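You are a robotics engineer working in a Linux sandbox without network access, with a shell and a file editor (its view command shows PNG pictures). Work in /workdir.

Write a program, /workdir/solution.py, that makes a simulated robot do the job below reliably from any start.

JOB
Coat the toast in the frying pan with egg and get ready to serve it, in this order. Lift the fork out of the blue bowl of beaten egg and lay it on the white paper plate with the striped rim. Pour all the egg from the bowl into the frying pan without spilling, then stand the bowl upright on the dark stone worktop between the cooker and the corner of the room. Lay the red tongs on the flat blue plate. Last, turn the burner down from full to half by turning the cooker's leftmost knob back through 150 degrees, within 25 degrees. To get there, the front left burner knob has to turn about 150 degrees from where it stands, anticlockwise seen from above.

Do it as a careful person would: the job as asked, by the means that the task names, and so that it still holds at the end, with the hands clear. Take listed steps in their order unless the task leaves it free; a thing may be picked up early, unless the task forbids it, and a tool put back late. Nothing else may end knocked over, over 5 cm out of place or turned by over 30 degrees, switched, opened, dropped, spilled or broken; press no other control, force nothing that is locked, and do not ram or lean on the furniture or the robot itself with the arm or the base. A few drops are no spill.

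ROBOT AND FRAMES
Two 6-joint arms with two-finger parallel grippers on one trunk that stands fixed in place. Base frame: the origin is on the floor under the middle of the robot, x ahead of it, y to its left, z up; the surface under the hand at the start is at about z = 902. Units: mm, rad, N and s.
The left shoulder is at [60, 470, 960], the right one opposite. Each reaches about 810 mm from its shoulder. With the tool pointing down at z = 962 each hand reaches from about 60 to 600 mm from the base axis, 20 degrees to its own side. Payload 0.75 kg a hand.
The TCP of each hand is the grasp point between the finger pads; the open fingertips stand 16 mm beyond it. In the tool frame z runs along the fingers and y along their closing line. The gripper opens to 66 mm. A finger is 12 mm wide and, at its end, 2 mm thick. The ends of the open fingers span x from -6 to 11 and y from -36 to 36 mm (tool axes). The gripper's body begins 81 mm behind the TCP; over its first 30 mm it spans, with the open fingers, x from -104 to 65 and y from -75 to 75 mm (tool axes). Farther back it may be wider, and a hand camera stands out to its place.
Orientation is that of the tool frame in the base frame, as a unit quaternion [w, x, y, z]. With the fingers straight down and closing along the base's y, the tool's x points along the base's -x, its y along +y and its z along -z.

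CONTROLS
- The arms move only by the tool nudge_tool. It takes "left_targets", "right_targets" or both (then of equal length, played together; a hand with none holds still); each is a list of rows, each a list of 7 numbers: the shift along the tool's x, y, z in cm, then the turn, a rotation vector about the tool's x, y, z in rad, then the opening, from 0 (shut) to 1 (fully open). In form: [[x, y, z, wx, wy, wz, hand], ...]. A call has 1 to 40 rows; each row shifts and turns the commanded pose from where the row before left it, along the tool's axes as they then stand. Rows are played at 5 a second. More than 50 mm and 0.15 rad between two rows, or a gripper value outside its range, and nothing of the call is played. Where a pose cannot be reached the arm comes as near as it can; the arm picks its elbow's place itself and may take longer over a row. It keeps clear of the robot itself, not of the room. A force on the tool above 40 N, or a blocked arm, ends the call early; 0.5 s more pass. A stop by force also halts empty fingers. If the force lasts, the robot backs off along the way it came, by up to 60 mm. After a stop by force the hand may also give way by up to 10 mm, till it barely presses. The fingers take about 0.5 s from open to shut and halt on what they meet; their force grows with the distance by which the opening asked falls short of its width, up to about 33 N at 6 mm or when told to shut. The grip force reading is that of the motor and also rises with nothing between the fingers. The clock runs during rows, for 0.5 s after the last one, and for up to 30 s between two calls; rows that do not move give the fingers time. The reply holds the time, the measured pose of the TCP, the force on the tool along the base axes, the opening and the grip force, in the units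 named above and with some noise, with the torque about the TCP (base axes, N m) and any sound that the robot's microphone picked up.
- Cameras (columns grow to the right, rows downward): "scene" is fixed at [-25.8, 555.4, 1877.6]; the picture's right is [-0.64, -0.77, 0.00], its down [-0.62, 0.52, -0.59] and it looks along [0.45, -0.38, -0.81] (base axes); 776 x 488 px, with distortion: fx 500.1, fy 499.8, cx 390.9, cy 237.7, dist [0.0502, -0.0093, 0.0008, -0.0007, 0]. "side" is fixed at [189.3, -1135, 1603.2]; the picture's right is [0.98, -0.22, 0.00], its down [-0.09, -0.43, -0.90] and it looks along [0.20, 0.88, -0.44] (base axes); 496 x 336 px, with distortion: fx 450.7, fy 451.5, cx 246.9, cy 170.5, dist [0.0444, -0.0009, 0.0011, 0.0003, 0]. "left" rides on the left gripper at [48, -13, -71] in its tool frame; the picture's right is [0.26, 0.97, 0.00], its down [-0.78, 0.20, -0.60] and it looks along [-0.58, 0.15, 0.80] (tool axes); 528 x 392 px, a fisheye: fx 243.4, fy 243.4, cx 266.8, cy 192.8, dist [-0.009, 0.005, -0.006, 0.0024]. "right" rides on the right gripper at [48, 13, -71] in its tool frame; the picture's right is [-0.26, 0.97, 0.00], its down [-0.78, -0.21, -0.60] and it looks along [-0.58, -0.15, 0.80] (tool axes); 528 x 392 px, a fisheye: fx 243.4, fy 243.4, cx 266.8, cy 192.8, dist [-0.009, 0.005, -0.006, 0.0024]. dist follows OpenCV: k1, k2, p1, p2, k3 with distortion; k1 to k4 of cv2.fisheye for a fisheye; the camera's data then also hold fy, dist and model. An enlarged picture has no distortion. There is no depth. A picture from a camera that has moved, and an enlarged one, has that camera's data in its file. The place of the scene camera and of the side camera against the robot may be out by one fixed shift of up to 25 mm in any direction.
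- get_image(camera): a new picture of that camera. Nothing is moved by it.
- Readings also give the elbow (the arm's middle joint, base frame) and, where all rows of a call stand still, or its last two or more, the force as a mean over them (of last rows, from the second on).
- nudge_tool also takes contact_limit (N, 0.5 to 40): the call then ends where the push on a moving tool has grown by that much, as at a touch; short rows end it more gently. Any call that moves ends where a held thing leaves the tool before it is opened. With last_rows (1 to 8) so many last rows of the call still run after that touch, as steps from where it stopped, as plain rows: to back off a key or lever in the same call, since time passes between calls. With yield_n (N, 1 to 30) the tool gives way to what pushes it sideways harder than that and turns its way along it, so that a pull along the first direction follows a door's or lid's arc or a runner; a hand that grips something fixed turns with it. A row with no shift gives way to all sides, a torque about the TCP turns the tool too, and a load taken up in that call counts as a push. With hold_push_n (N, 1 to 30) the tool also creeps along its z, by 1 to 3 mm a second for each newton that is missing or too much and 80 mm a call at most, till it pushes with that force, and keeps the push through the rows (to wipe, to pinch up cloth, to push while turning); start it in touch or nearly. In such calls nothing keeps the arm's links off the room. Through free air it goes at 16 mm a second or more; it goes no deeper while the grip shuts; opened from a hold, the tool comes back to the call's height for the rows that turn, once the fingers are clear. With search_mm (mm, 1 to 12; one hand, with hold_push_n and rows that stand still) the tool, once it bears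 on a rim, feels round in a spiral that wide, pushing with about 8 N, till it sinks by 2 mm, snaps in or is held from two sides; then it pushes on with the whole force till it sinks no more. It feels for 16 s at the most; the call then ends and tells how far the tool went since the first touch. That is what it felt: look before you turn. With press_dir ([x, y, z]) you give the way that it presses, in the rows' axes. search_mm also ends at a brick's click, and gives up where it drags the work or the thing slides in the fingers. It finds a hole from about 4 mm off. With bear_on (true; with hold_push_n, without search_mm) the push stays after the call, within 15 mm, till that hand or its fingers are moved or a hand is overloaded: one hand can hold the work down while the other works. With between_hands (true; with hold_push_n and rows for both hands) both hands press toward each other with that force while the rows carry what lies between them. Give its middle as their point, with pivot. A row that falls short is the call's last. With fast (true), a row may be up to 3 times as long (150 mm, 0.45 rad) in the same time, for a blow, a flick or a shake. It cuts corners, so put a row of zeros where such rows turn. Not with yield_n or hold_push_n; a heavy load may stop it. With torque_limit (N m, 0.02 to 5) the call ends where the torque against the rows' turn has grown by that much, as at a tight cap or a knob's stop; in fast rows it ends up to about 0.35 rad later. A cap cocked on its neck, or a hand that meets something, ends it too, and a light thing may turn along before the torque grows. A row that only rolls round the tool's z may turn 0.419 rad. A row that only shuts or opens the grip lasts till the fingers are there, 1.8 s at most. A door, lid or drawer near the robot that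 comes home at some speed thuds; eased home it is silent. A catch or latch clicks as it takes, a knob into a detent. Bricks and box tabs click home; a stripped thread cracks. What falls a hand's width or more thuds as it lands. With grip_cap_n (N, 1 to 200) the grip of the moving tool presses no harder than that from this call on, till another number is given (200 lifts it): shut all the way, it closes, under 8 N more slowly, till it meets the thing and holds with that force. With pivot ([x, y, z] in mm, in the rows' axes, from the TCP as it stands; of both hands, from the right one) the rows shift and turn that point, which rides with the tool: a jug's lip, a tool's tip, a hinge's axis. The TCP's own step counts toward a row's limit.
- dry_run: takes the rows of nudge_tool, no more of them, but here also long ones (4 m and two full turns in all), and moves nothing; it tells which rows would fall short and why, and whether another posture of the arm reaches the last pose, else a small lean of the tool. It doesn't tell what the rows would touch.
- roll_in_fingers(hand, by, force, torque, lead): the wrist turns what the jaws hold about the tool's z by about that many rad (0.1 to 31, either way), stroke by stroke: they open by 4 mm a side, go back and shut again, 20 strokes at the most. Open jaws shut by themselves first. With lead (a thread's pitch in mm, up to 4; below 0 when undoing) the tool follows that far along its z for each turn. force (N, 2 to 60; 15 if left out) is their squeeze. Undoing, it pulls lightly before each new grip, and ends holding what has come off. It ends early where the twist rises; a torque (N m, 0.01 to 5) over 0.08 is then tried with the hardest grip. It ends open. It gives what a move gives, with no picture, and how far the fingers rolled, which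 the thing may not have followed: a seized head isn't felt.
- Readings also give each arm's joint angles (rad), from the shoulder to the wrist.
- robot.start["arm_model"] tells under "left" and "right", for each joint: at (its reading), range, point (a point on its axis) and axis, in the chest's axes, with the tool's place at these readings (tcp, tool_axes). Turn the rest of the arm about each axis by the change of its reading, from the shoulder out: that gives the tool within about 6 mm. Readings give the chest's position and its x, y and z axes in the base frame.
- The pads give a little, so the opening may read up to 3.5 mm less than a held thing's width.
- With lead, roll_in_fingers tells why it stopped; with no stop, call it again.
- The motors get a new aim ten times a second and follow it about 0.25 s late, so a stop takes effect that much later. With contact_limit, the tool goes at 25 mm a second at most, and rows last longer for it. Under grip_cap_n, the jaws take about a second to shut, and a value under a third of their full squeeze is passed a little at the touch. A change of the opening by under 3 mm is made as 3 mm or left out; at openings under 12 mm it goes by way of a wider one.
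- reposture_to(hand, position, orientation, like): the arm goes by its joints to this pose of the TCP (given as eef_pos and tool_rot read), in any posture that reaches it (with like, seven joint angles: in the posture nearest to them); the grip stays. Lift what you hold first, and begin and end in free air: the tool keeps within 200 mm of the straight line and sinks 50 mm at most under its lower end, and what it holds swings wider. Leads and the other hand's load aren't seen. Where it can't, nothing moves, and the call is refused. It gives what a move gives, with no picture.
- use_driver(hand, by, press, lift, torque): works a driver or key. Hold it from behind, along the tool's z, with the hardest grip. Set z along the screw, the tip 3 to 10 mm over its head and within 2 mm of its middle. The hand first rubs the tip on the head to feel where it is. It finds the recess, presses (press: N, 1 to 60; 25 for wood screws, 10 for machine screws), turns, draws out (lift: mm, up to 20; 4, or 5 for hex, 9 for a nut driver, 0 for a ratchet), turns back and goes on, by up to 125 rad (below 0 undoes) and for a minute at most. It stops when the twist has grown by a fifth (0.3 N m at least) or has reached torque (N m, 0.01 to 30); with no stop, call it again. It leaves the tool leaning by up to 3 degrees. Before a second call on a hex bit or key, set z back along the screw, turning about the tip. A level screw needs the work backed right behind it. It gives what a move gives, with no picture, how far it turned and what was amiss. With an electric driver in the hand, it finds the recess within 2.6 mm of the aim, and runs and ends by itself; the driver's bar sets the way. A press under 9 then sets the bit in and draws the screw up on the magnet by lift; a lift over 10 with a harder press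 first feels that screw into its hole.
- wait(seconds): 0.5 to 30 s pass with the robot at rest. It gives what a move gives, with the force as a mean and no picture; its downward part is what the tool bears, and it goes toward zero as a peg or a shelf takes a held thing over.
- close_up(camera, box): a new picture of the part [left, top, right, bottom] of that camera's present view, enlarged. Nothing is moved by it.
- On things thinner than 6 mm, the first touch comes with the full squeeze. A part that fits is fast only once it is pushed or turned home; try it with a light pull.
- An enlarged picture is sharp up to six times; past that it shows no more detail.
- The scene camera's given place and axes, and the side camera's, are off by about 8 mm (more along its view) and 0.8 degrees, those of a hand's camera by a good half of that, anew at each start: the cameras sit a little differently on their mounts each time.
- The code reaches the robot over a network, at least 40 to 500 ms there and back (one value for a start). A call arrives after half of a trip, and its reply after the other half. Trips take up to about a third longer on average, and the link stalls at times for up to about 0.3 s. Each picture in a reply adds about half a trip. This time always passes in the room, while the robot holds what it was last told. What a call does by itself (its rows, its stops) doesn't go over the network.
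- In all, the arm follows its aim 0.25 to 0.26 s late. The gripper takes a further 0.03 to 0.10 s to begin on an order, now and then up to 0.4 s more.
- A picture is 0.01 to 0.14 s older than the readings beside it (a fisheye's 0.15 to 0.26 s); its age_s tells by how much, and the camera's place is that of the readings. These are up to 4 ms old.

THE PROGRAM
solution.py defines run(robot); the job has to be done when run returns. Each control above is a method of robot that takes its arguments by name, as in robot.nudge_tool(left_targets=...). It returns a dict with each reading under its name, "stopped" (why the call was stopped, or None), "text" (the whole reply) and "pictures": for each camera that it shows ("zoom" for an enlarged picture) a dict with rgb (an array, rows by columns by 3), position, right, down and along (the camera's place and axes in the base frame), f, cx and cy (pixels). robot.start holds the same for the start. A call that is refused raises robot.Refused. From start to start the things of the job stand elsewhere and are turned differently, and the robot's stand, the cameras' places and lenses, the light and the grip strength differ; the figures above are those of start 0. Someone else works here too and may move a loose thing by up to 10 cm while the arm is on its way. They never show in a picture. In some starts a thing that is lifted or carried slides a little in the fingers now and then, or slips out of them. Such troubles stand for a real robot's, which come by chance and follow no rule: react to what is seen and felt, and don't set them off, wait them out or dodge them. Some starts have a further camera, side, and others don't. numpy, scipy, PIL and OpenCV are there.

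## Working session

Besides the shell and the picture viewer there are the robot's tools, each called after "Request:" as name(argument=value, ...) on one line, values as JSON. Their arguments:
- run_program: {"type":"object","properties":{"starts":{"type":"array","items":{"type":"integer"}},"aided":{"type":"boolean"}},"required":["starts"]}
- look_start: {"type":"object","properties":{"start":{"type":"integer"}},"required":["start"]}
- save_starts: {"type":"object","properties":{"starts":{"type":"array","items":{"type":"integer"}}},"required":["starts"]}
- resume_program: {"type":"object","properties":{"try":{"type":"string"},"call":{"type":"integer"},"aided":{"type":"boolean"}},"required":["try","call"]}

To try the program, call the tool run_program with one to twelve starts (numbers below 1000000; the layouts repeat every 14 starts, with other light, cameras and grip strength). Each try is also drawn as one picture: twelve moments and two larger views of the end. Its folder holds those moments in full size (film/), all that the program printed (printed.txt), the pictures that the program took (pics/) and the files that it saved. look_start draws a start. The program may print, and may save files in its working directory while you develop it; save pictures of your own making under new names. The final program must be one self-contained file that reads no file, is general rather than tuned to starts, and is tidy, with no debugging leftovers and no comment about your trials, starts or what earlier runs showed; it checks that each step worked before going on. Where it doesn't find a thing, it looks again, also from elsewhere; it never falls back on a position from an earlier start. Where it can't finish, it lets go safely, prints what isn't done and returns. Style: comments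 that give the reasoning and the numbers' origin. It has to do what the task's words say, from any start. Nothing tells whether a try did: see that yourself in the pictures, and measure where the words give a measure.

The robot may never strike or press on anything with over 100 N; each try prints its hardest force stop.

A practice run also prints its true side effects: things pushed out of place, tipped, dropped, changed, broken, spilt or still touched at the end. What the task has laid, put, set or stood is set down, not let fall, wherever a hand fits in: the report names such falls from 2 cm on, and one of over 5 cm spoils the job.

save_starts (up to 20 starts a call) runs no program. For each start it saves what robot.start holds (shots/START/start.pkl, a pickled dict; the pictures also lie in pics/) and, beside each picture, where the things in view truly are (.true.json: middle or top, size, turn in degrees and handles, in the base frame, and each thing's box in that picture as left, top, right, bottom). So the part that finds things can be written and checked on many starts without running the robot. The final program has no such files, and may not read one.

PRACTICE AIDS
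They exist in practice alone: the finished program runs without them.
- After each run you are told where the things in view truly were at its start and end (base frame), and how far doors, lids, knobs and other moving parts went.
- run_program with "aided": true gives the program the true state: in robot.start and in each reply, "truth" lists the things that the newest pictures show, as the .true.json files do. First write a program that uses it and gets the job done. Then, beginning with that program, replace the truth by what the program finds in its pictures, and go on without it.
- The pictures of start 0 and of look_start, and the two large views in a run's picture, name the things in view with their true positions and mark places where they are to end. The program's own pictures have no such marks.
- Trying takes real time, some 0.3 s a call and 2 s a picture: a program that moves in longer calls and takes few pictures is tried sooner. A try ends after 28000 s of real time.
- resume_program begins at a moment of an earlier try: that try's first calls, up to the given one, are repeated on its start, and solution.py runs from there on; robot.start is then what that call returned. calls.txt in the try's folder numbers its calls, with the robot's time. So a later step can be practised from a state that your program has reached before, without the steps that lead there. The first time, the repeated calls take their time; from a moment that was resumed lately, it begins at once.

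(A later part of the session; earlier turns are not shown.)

View /tmp/m.png

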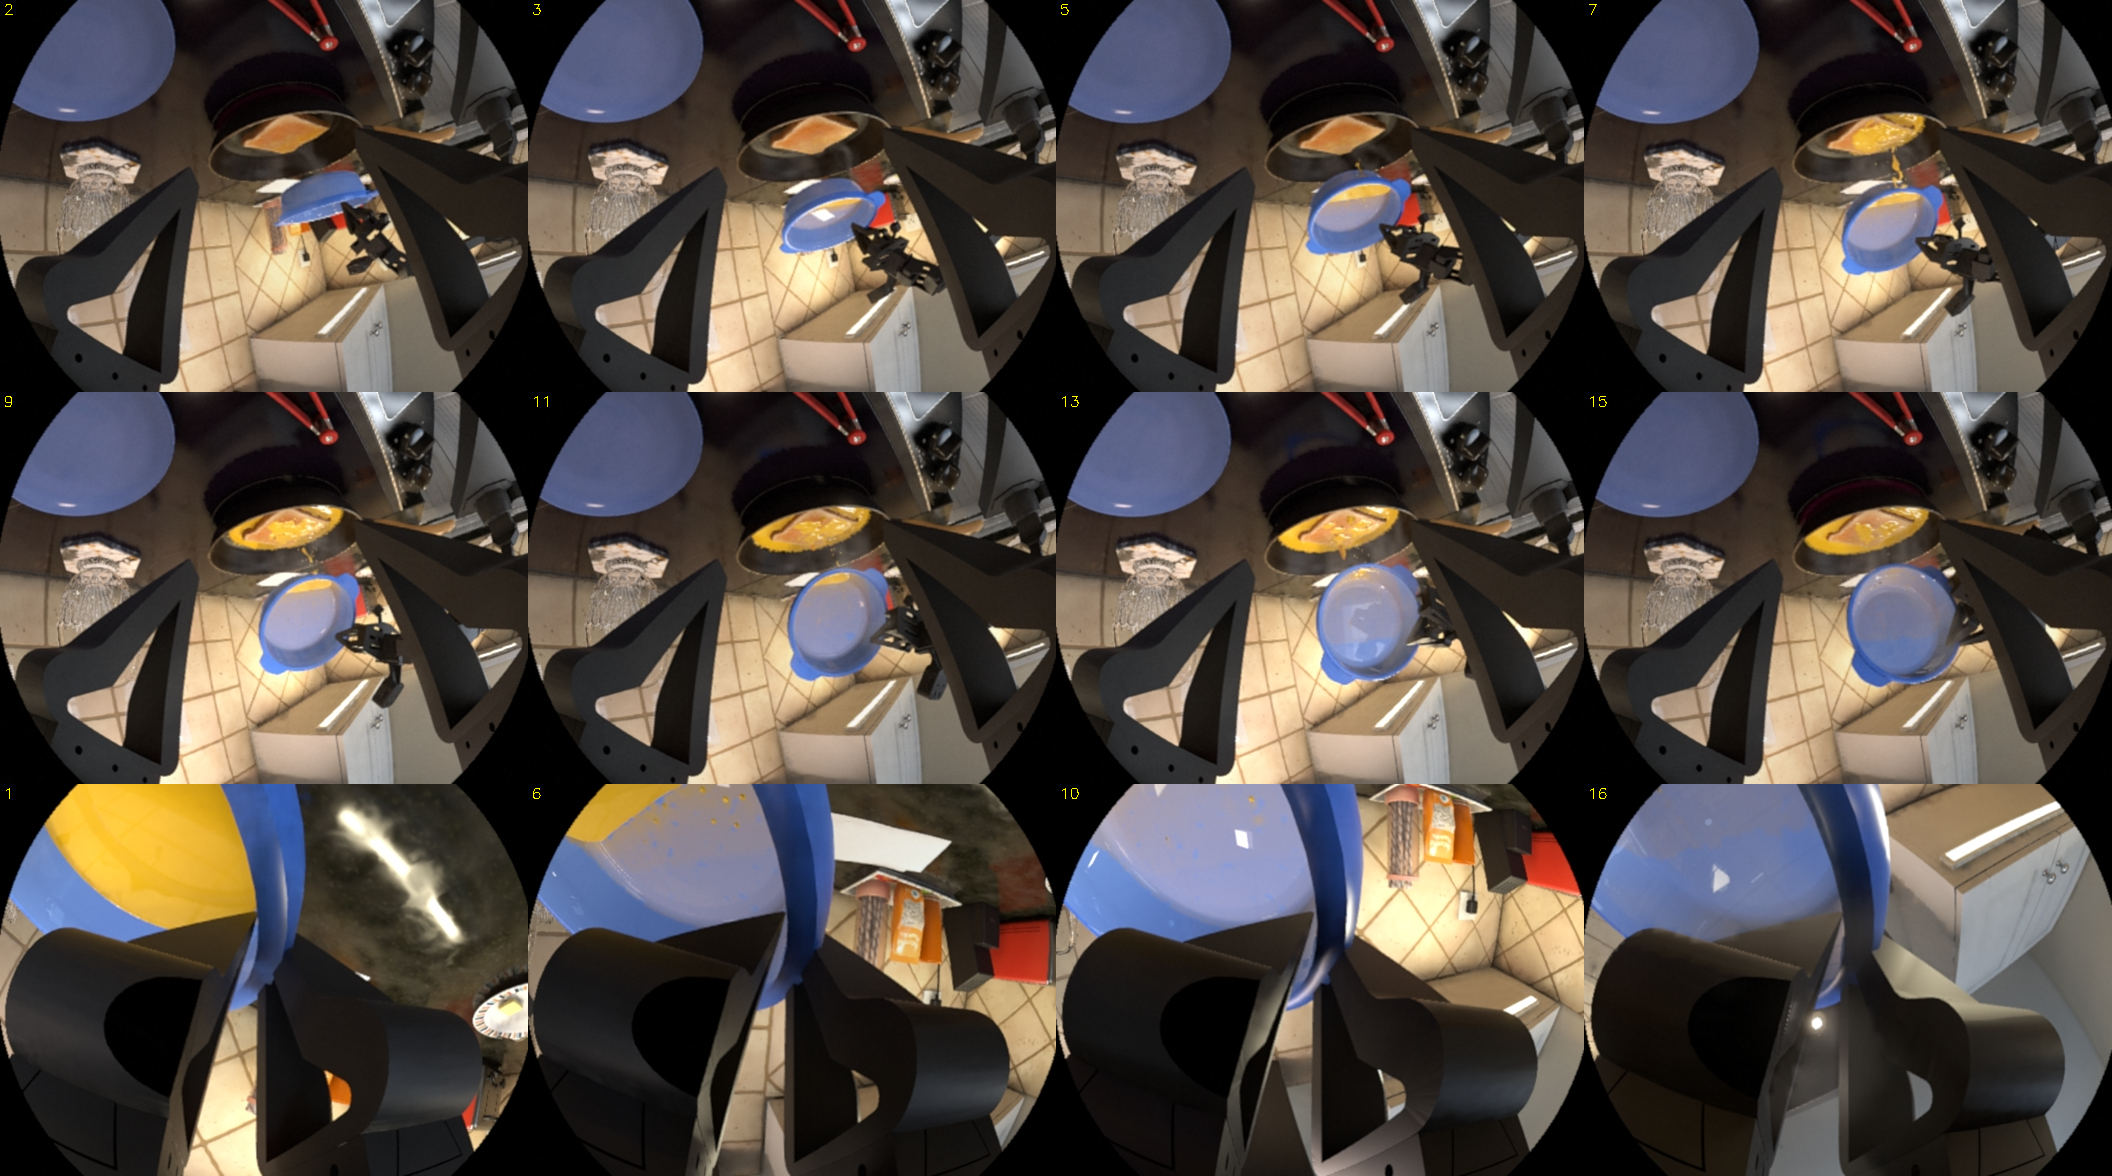

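```bash
cd /workdir; ls -la dev runs; cat dev/p1_core.py
```

```text
dev:
total 120
drwxr-xr-x 2 agent agent  4096 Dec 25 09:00 .
drwxr-xr-x 7 agent agent  4096 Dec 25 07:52 ..
-rw-r--r-- 1 agent agent  3535 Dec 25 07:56 base0.py
-rw-r--r-- 1 agent agent   344 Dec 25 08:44 build.py
-rw-r--r-- 1 agent agent  1283 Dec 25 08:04 cam.py
-rw-r--r-- 1 agent agent  1729 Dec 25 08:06 fitq.py
-rw-r--r-- 1 agent agent  2141 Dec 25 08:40 load.py
-rw-r--r-- 1 agent agent   978 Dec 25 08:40 load0.py
-rw-r--r-- 1 agent agent   652 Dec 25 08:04 mont.py
-rw-r--r-- 1 agent agent  1167 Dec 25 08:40 p0_dev.py
-rw-r--r-- 1 agent agent 18437 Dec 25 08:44 p1_core.py
-rw-r--r-- 1 agent agent  4311 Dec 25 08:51 p2_arm.py
-rw-r--r-- 1 agent agent 12122 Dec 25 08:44 p3_see.py
-rw-r--r-- 1 agent agent  2620 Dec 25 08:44 p4_look.py
-rw-r--r-- 1 agent agent  5217 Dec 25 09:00 p5_plan.py
-rw-r--r-- 1 agent agent   316 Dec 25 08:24 poses.py
-rw-r--r-- 1 agent agent  1765 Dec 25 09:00 resume.py
-rw-r--r-- 1 agent agent  3809 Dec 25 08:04 sfm.py
-rw-r--r-- 1 agent agent   318 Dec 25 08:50 show.py
-rw-r--r-- 1 agent agent  2124 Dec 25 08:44 x1.py
-rw-r--r-- 1 agent agent  2480 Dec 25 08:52 x2.py
-rw-r--r-- 1 agent agent  2592 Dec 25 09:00 x3.py

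runs:
total 48
drwxr-xr-x 12 agent agent 4096 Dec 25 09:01 .
drwxr-xr-x  7 agent agent 4096 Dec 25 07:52 ..
drwxr-xr-x  4 agent agent 4096 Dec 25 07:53 003_start1
drwxr-xr-x  4 agent agent 4096 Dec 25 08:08 004_start1
drwxr-xr-x  4 agent agent 4096 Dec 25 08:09 004_start14
drwxr-xr-x  4 agent agent 4096 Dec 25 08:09 004_start3
drwxr-xr-x  4 agent agent 4096 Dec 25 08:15 005_start3
drwxr-xr-x  4 agent agent 4096 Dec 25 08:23 006_start3
drwxr-xr-x  4 agent agent 4096 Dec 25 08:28 007_start3
drwxr-xr-x  4 agent agent 4096 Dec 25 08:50 008_start3
drwxr-xr-x  4 agent agent 4096 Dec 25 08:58 009_start3
drwxr-xr-x  4 agent agent 4096 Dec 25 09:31 010_start3
"""Coat the toast with egg and get ready to serve it.

The arms' readings are off by some degrees, so the program first looks round with both hand cameras and
works out the joints' zero errors from those pictures. From then on it knows where its fingers and cameras
truly are, finds each thing anew just before it reaches for it, and checks each step by eye or by feel.
Lengths are in mm, in the base frame; angles are in rad unless they go through rad().
"""
from types import SimpleNamespace

import cv2
import numpy as np
import scipy.sparse as sparse
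from scipy import ndimage
from scipy.optimize import least_squares
from scipy.sparse.linalg import spsolve
from scipy.spatial import cKDTree
from scipy.spatial.transform import Rotation

rad = np.radians
norm = np.linalg.norm
UP = np.array([0.0, 0.0, 1.0])
DOWN = np.diag([-1.0, 1.0, -1.0])  # the tool pointing down, closing along y


class Failed(Exception):
    """A step could not be done; the text says what is amiss."""


# ---------------------------------------------------------------- geometry

def unit(v):
    v = np.asarray(v, float)
    return v / (norm(v, axis=-1, keepdims=True) + 1e-12)


def turn(vector):
    """The matrix of a rotation vector."""
    return cv2.Rodrigues(np.array(vector, float))[0]


def rotvec(R):
    return Rotation.from_matrix(R).as_rotvec()


def Rz(a):
    c, s = np.cos(a), np.sin(a)
    return np.array([[c, -s, 0], [s, c, 0], [0, 0, 1.0]])


def Ry(a):
    c, s = np.cos(a), np.sin(a)
    return np.array([[c, 0, s], [0, 1.0, 0], [-s, 0, c]])


def wrap(a, period=2 * np.pi):
    return (a + period / 2) % period - period / 2


def level(a):
    """The level unit vector(s) at heading a."""
    return np.stack([np.cos(a), np.sin(a), np.zeros_like(a, float)], -1)


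def heading(v):
    return np.arctan2(v[1], v[0])


def at_height(p, z):
    return np.array([p[0], p[1], z], float)


def tool_down(yaw=0.0, lean=0.0, lean_to=0.0):
    """The tool pointing down, turned by yaw about the vertical, then its tip leaned towards heading lean_to."""
    return turn(-lean * level(lean_to + np.pi / 2)) @ Rz(yaw) @ DOWN


def between(a, b, s):
    """The pose a fraction s of the way from pose a to pose b; a pose is (position, rotation matrix)."""
    return a[0] + s * (b[0] - a[0]), a[1] @ turn(s * rotvec(a[1].T @ b[1]))


# ---------------------------------------------------------------- the arms' kinematics

# Link lengths as robot.start["arm_model"] gives them: the elbow lies 300 along and 60 beside the upper arm.
UPPER, FOREARM, HAND = np.array([60.0, 0.0, 300.0]), 300.0, 200.0
UPPER_LEN, UPPER_BEND = norm(UPPER), np.arctan2(UPPER[0], UPPER[2])
JOINTS = [0, 1, 3, 4, 5, 6]  # the third of the seven readings is no joint
# How far each joint gives under the arm's weight, in rad per mm of lever (fitted to pictures of the room).
SAG = np.array([0.0, 0.0, 6e-5, 0.0, 0.0, 0.0])


class Chain:
    """One arm's joints, and the errors of its readings as far as they have been worked out."""

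    def __init__(self, side, model, chest):
        self.shoulder = np.array(chest, float) + model["point"][1]
        self.mirror = -1.0 if side == "left" else 1.0  # the left arm's rolling joints count the other way
        self.limits = np.array(model["range"], float)[JOINTS]
        # Zero errors of the six joints, then shift and turn of the camera on its mount.
        self.errors, self.shift = np.zeros(12), np.zeros(3)

    def forward(self, q):
        """The TCP's position and rotation, the elbow and the wrist."""
        m = self.mirror
        R = Rz(m * q[0]) @ Ry(q[1])
        elbow = self.shoulder + R @ UPPER
        R = R @ Ry(q[2])
        wrist = elbow + R[:, 2] * FOREARM
        R = R @ Rz(m * q[3]) @ Ry(q[4]) @ Rz(m * q[5])
        return wrist + R[:, 2] * HAND, R, elbow, wrist

    def stretch(self, p, R):
        """The distance from shoulder to wrist; the straight arm gives 606."""
        return norm(p - R[:, 2] * HAND - self.shoulder)

    def inverse(self, p, R):
        """The joint angles with the elbow up and the wrist bent down; out of reach, those of the straight arm."""
        w = p - R[:, 2] * HAND - self.shoulder
        bend = np.arccos(np.clip((w @ w - UPPER_LEN ** 2 - FOREARM ** 2) / (2 * UPPER_LEN * FOREARM), -1, 1))
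        lift = np.arctan2(np.hypot(w[0], w[1]), w[2]) - np.arctan2(FOREARM * np.sin(bend),
                                                                   UPPER_LEN + FOREARM * np.cos(bend))
        M = (Rz(heading(w)) @ Ry(lift + bend)).T @ R
        m = self.mirror
        return np.array([m * heading(w), lift - UPPER_BEND, bend + UPPER_BEND, m * np.arctan2(M[1, 2], M[0, 2]),
                         np.arccos(np.clip(M[2, 2], -1, 1)), m * np.arctan2(M[2, 1], -M[2, 0])])

    def joint_error(self, q, errors):
        p, R, elbow, wrist = self.forward(q)
        lever = level(self.mirror * q[0]) @ ((p + wrist) / 2 - elbow)
        return errors[:6] + SAG * lever

    def adopt(self, errors):
        """Pictures leave a shift of the whole arm open. It is chosen so that the fingertips are read rightly in a
        plain pose ahead of the shoulder, which brings both arms into one frame within a few mm."""
        self.errors, self.shift = errors, np.zeros(3)
        plain = self.shoulder + [340, 0, 40]
        self.shift = plain - self.true_pose(plain, DOWN)[0]

    def true_pose(self, p, R, errors=None):
        """Where the tool is when it is read at (p, R)."""
        q = self.inverse(p, R)
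        p, R = self.forward(q + self.joint_error(q, self.errors if errors is None else errors))[:2]
        return p + self.shift, R

    def readings(self, p, R):
        """The joint angles that are read when the tool is truly at (p, R)."""
        q = self.inverse(p - self.shift, R)
        return q - self.joint_error(q, self.errors)

    def camera_pose(self, read, mount, errors):
        p, R = self.true_pose(*read, errors)
        return p + R @ (mount[0] + errors[6:9]), R @ turn(errors[9:]) @ mount[1]

    def margin(self, p, R):
        """How comfortably a true pose is reached: mm of spare stretch, or of joint travel at the hand's length."""
        q = self.readings(p, R)
        spare = np.minimum(q - self.limits[:, 0], self.limits[:, 1] - q)[[0, 1, 3, 4, 5]].min()
        straight_wrist = q[4] - 0.15  # there the two rolling joints would have to flip
        return min(UPPER_LEN + FOREARM - self.stretch(p - self.shift, R), HAND * min(spare, straight_wrist))


# ---------------------------------------------------------------- pictures

# Shares of a colour in the whole brightness, so that they hold in any light; the 40 tames the grain in the dark.
COLOURS = {
    "blue": lambda r, g, b: (b - r) / (r + g + b + 40),
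    "yellow": lambda r, g, b: (np.minimum(r, g) - b) / (r + g + b + 40),
    "golden": lambda r, g, b: np.minimum(r - b, 3 * (r - g) - 1.5 * (g - b)) / (r + g + b + 100),  # toast, wood
    "red": lambda r, g, b: (r - np.maximum(g, b)) / (r + g + b + 40),
    "white": lambda r, g, b: np.minimum(np.minimum(r, g), b) / 255,
    "light": lambda r, g, b: (r + g + b) / 765,
    "b-r": lambda r, g, b: (b - r) / 255,
}

# One finger as four cross-sections (tool axes, y from its inner face), measured in pictures, plus 2 mm all round.
FINGER = np.array([[[x, y, z] for x in xs for y in ys] for z, xs, ys in [
    (18, (-7, 11), (-2, 5)), (0, (-12, 17), (-2, 12)), (-45, (-27, 34), (1, 29)), (-78, (-22, 32), (4, 34))]], float)


class View:
    """A picture with its lens and its camera's pose (C, R). A hand camera's pose follows the arm's calibration."""

    def __init__(self, picture, chain=None, read=None, opening=None):
        self.rgb = np.ascontiguousarray(picture["rgb"])
        self.f = np.array([picture["f"], picture.get("fy", picture["f"])], float)
        self.centre = np.array([picture["cx"], picture["cy"]], float)
        self.model, self.dist = picture.get("model"), picture.get("dist")
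        self.C = np.array(picture["position"], float)
        self.R = Rotation.from_matrix(np.array([picture[k] for k in ("right", "down", "along")]).T).as_matrix()
        self.chain, self.read, self.opening = chain, read, opening
        self.layers = {}
        if chain:
            self.mount = read[1].T @ (self.C - read[0]), read[1].T @ self.R
            self.place()

    def place(self):
        self.C, self.R = self.chain.camera_pose(self.read, self.mount, self.chain.errors)
        self.tool = self.chain.true_pose(*self.read)
        self.layers = {}

    def layer(self, name):
        """One of the COLOURS as an image, with NaN where the fingers or the lens's black corners hide the room."""
        if name not in self.layers:
            image = COLOURS[name](*self.rgb.astype(np.float32).transpose(2, 0, 1))
            self.layers[name] = np.where(self.hidden(), np.float32("nan"), image)
        return self.layers[name]

    def hidden(self):
        if "hidden" not in self.layers:
            mask = np.zeros(self.rgb.shape[:2], np.uint8)
            if self.model == "fisheye":
                rows, columns = np.indices(mask.shape)
                mask[np.hypot(columns - self.centre[0], rows - self.centre[1]) > 1.08 * self.f[0]] = 1
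            for side in (-1, 1) if self.chain else ():
                corners = FINGER + [0, self.opening / 2, 0]
                corners = self.tool[0] + (corners * [1, side, 1]) @ self.tool[1].T
                # Straight edges bend in a fisheye, so the finger is filled in as many thin slices.
                steps = np.linspace(0, len(corners) - 1, 25)
                slices = [corners[int(s)] + s % 1 * (corners[int(np.ceil(s))] - corners[int(s)]) for s in steps]
                for pair in zip(slices, slices[1:]):
                    pixels = np.clip(self.project(np.vstack(pair)), -3000, 3000).astype(np.int32)
                    cv2.fillConvexPoly(mask, cv2.convexHull(pixels), 1)
            self.layers["hidden"] = mask > 0
        return self.layers["hidden"]

    def bearings(self, pixels):
        """Unit rays through pixels, in the camera's axes."""
        xy = (np.asarray(pixels, float).reshape(-1, 2) - self.centre) / self.f
        if self.model == "fisheye":
            k, bent = self.dist, norm(xy, axis=1) + 1e-12
            a = bent
            for _ in range(6):
                a = bent / np.polyval([k[3], k[2], k[1], k[0], 1], a * a)
            return np.c_[xy * (np.sin(a) / bent)[:, None], np.cos(a)]
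        if self.model:
            xy = cv2.undistortPoints(xy.reshape(-1, 1, 2), np.eye(3), np.array(self.dist, float)).reshape(-1, 2)
        return unit(np.c_[xy, np.ones(len(xy))])

    def project(self, points):
        points = np.asarray(points, float)
        c = (points.reshape(-1, 3) - self.C) @ self.R
        k = self.dist
        if self.model == "fisheye":
            r = np.hypot(c[:, 0], c[:, 1]) + 1e-12
            a = np.minimum(np.arctan2(r, c[:, 2]), 1.5)
            xy = c[:, :2] * (a * np.polyval([k[3], k[2], k[1], k[0], 1], a * a) / r)[:, None]
        else:
            xy = np.clip(c[:, :2] / np.maximum(c[:, 2:], 1e-3), -3 if not self.model else -1.5, 3 if not self.model else 1.5)
            if self.model:
                x, y = xy.T
                r2 = x * x + y * y
                g = np.polyval([k[4], k[1], k[0], 1], r2)
                xy = np.c_[x * g + 2 * k[2] * x * y + k[3] * (r2 + 2 * x * x),
                           y * g + k[2] * (r2 + 2 * y * y) + 2 * k[3] * x * y]
        return (xy * self.f + self.centre).reshape(points.shape[:-1] + (2,))

    def on_plane(self, pixels, z):
        """Where the rays through pixels meet the level plane at height z."""
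        rays = self.bearings(pixels) @ self.R.T
        return self.C + rays * ((z - self.C[2]) / np.minimum(rays[:, 2], -1e-3))[:, None]

    def sample(self, points, name=None):
        """A layer's values at a 2-D grid of points, NaN where they aren't seen."""
        uv = self.project(points).astype(np.float32)
        if name is None: return cv2.remap(self.rgb, uv[..., 0], uv[..., 1], cv2.INTER_LINEAR)  #DEV
        return cv2.remap(self.layer(name), uv[..., 0], uv[..., 1], cv2.INTER_LINEAR, borderValue=float("nan"))


# ---------------------------------------------------------------- calibration

def feature_tracks(views):
    """Points of the room seen in three views or more, as lists of (view number, bearing)."""
    sift = cv2.SIFT_create(nfeatures=1500, contrastThreshold=0.012, enable_precise_upscale=True)
    found = []
    for view in views:
        keys, desc = sift.detectAndCompute(cv2.cvtColor(view.rgb, cv2.COLOR_RGB2GRAY), None)
        if desc is None:
            keys, desc = [], np.zeros((0, 128), np.float32)
        pixels = np.array([k.pt for k in keys]).reshape(-1, 2)
        found.append((pixels, view.bearings(pixels), np.sqrt(desc / (desc.sum(1, keepdims=True) + 1e-6))))
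    parent = {}

    def root(node):
        while parent.setdefault(node, node) != node:
            node = parent[node]
        return node

    for i, (pix_i, ray_i, desc_i) in enumerate(found):
        for j, (pix_j, ray_j, desc_j) in enumerate(found[:i]):
            if min(len(pix_i), len(pix_j)) < 20:
                continue
            alike = desc_i @ desc_j.T
            a, b = np.arange(len(pix_i)), alike.argmax(1)
            second, best = np.sqrt(np.maximum(2 - 2 * np.partition(alike, -2, axis=1)[:, -2:], 1e-9)).T
            keep = (alike.argmax(0)[b] == a) & (best < 0.8 * second)  # mutual, and Lowe's ratio test
            keep &= norm(pix_i - pix_j[b], axis=1) > 3  # what stays put in the picture is the fingers
            wi, wj = ray_i @ views[i].R.T, ray_j[b] @ views[j].R.T
            # The readings are good to some degrees (0.15 rad allowed), which already rules out wild matches.
            keep &= np.abs((unit(np.cross(wi, views[j].C - views[i].C)) * wj).sum(1)) < 0.15
            keep &= ((wi * wj).sum(1) > 0.6) & (ray_i[:, 2] > 0.3) & (ray_j[b, 2] > 0.3)
            a, b = a[keep], b[keep]
            if len(a) < 14:
                continue
            inliers = cv2.findEssentialMat(ray_i[a, :2] / ray_i[a, 2:], ray_j[b, :2] / ray_j[b, 2:], np.eye(3),
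                                           cv2.USAC_MAGSAC, 0.999, 0.004)[1]  # 0.004 rad is one pixel
            if inliers is not None and inliers.sum() >= 12:
                for u, v in zip(a[inliers.ravel() > 0], b[inliers.ravel() > 0]):
                    parent[root((i, u))] = root((j, v))
    groups = {}
    for node in list(parent):
        groups.setdefault(root(node), []).append(node)
    return [[(i, found[i][1][u]) for i, u in group] for group in groups.values()
            if len(group) >= 3 and len({i for i, _ in group}) == len(group)]


def calibrate(chain, views):
    """Bundle adjustment: find the joint and mount errors under which all views agree on the room's points.

    Returns, for each view, how many of its points then lie within a pixel of where they should.
    """
    points, seen_in, seen_point, bearings = [], [], [], []
    for track in feature_tracks(views):
        origins = np.array([views[i].C for i, _ in track])
        rays = np.array([views[i].R @ b for i, b in track])
        across = np.eye(3) - rays[:, :, None] * rays[:, None, :]
        if np.linalg.eigvalsh(across.sum(0))[0] < 0.01:  # rays nearly parallel: no depth
            continue
        x = np.linalg.solve(across.sum(0), np.einsum("nij,nj->i", across, origins))
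        if (unit(x - origins) * rays).sum(1).min() > 0.98 and norm(x - origins, axis=1).min() > 80:
            seen_in += [i for i, _ in track]
            bearings += [b for _, b in track]
            seen_point += [len(points)] * len(track)
            points.append(x)
    n = len(views)
    if len(points) < 30:
        return np.zeros(n, int)
    X, vi, pi, bearings = np.array(points), np.array(seen_in), np.array(seen_point), np.array(bearings)
    errors, own = chain.errors.copy(), np.zeros((n, 6))
    # Expected sizes: the task's 2 to 6 degrees come from the wrist; a mount is off by some mm and half a degree.
    # Each view may also stray from the model by a little (own), for the play in the gears.
    spread = np.r_[rad([0.1, 0.7, 0.7, 3, 3, 3]), [5] * 3, rad([0.4] * 3),
                   np.tile([0.5] * 3 + [rad(0.08)] * 3, n), np.full(X.size, 1e3)]
    steps = np.r_[[1e-4] * 6, [1e-2] * 3, [1e-4] * 3]
    columns = np.c_[np.tile(np.arange(12), (len(vi), 1)), 12 + vi[:, None] * 6 + np.arange(6),
                    12 + own.size + pi[:, None] * 3 + np.arange(3)]
    f = views[0].f[0]
    for round_ in range(25):
        C, R, slope = np.zeros((n, 3)), np.zeros((n, 3, 3)), np.zeros((n, 6, 12))
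        for i, v in enumerate(views):
            c, r = chain.camera_pose(v.read, v.mount, errors)
            for k, h in enumerate(steps):
                ck, rk = chain.camera_pose(v.read, v.mount, errors + h * np.eye(12)[k])
                d = rk @ r.T
                slope[i, :, k] = np.r_[ck - c, d[2, 1], d[0, 2], d[1, 0]] / h
            C[i], R[i] = c + own[i, :3], turn(own[i, 3:]) @ r
        to_point = X[pi] - C[vi]
        u, w = unit(to_point), np.einsum("nij,nj->ni", R[vi], bearings)
        miss = norm(u - w, axis=1) * f
        # A Cauchy loss that narrows from 10 pixels to 0.6; a good feature is right to 0.4 pixels.
        weight = f / 0.4 / np.sqrt(1 + (miss / max(0.6, 10 * 0.75 ** round_)) ** 2)
        by_point = (np.eye(3) - u[:, :, None] * u[:, None, :]) / norm(to_point, axis=1)[:, None, None]
        by_pose = np.concatenate([-by_point, np.cross(np.eye(3), w[:, None, :])], 2)
        blocks = np.concatenate([by_pose @ slope[vi], by_pose, by_point], 2) * weight[:, None, None]
        J = sparse.csr_matrix((blocks.ravel(), (np.repeat(np.arange(3 * len(vi)), 21),
                                                np.repeat(columns, 3, 0).ravel())), (3 * len(vi), len(spread)))
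        prior = np.r_[errors, own.ravel(), np.zeros(X.size)] / spread ** 2
        change = -spsolve((J.T @ J + sparse.diags(spread ** -2)).tocsc(),
                          J.T @ ((u - w) * weight[:, None]).ravel() + prior)
        errors += change[:12]
        own += change[12:12 + own.size].reshape(own.shape)
        X += change[-X.size:].reshape(X.shape)
    chain.adopt(errors)
    for view in views:
        view.place()
    calibrate.debug = dict(X=X, own=own, miss=miss, vi=vi, pi=pi)  #DEV
    return np.bincount(vi[miss < 1], minlength=n)
```

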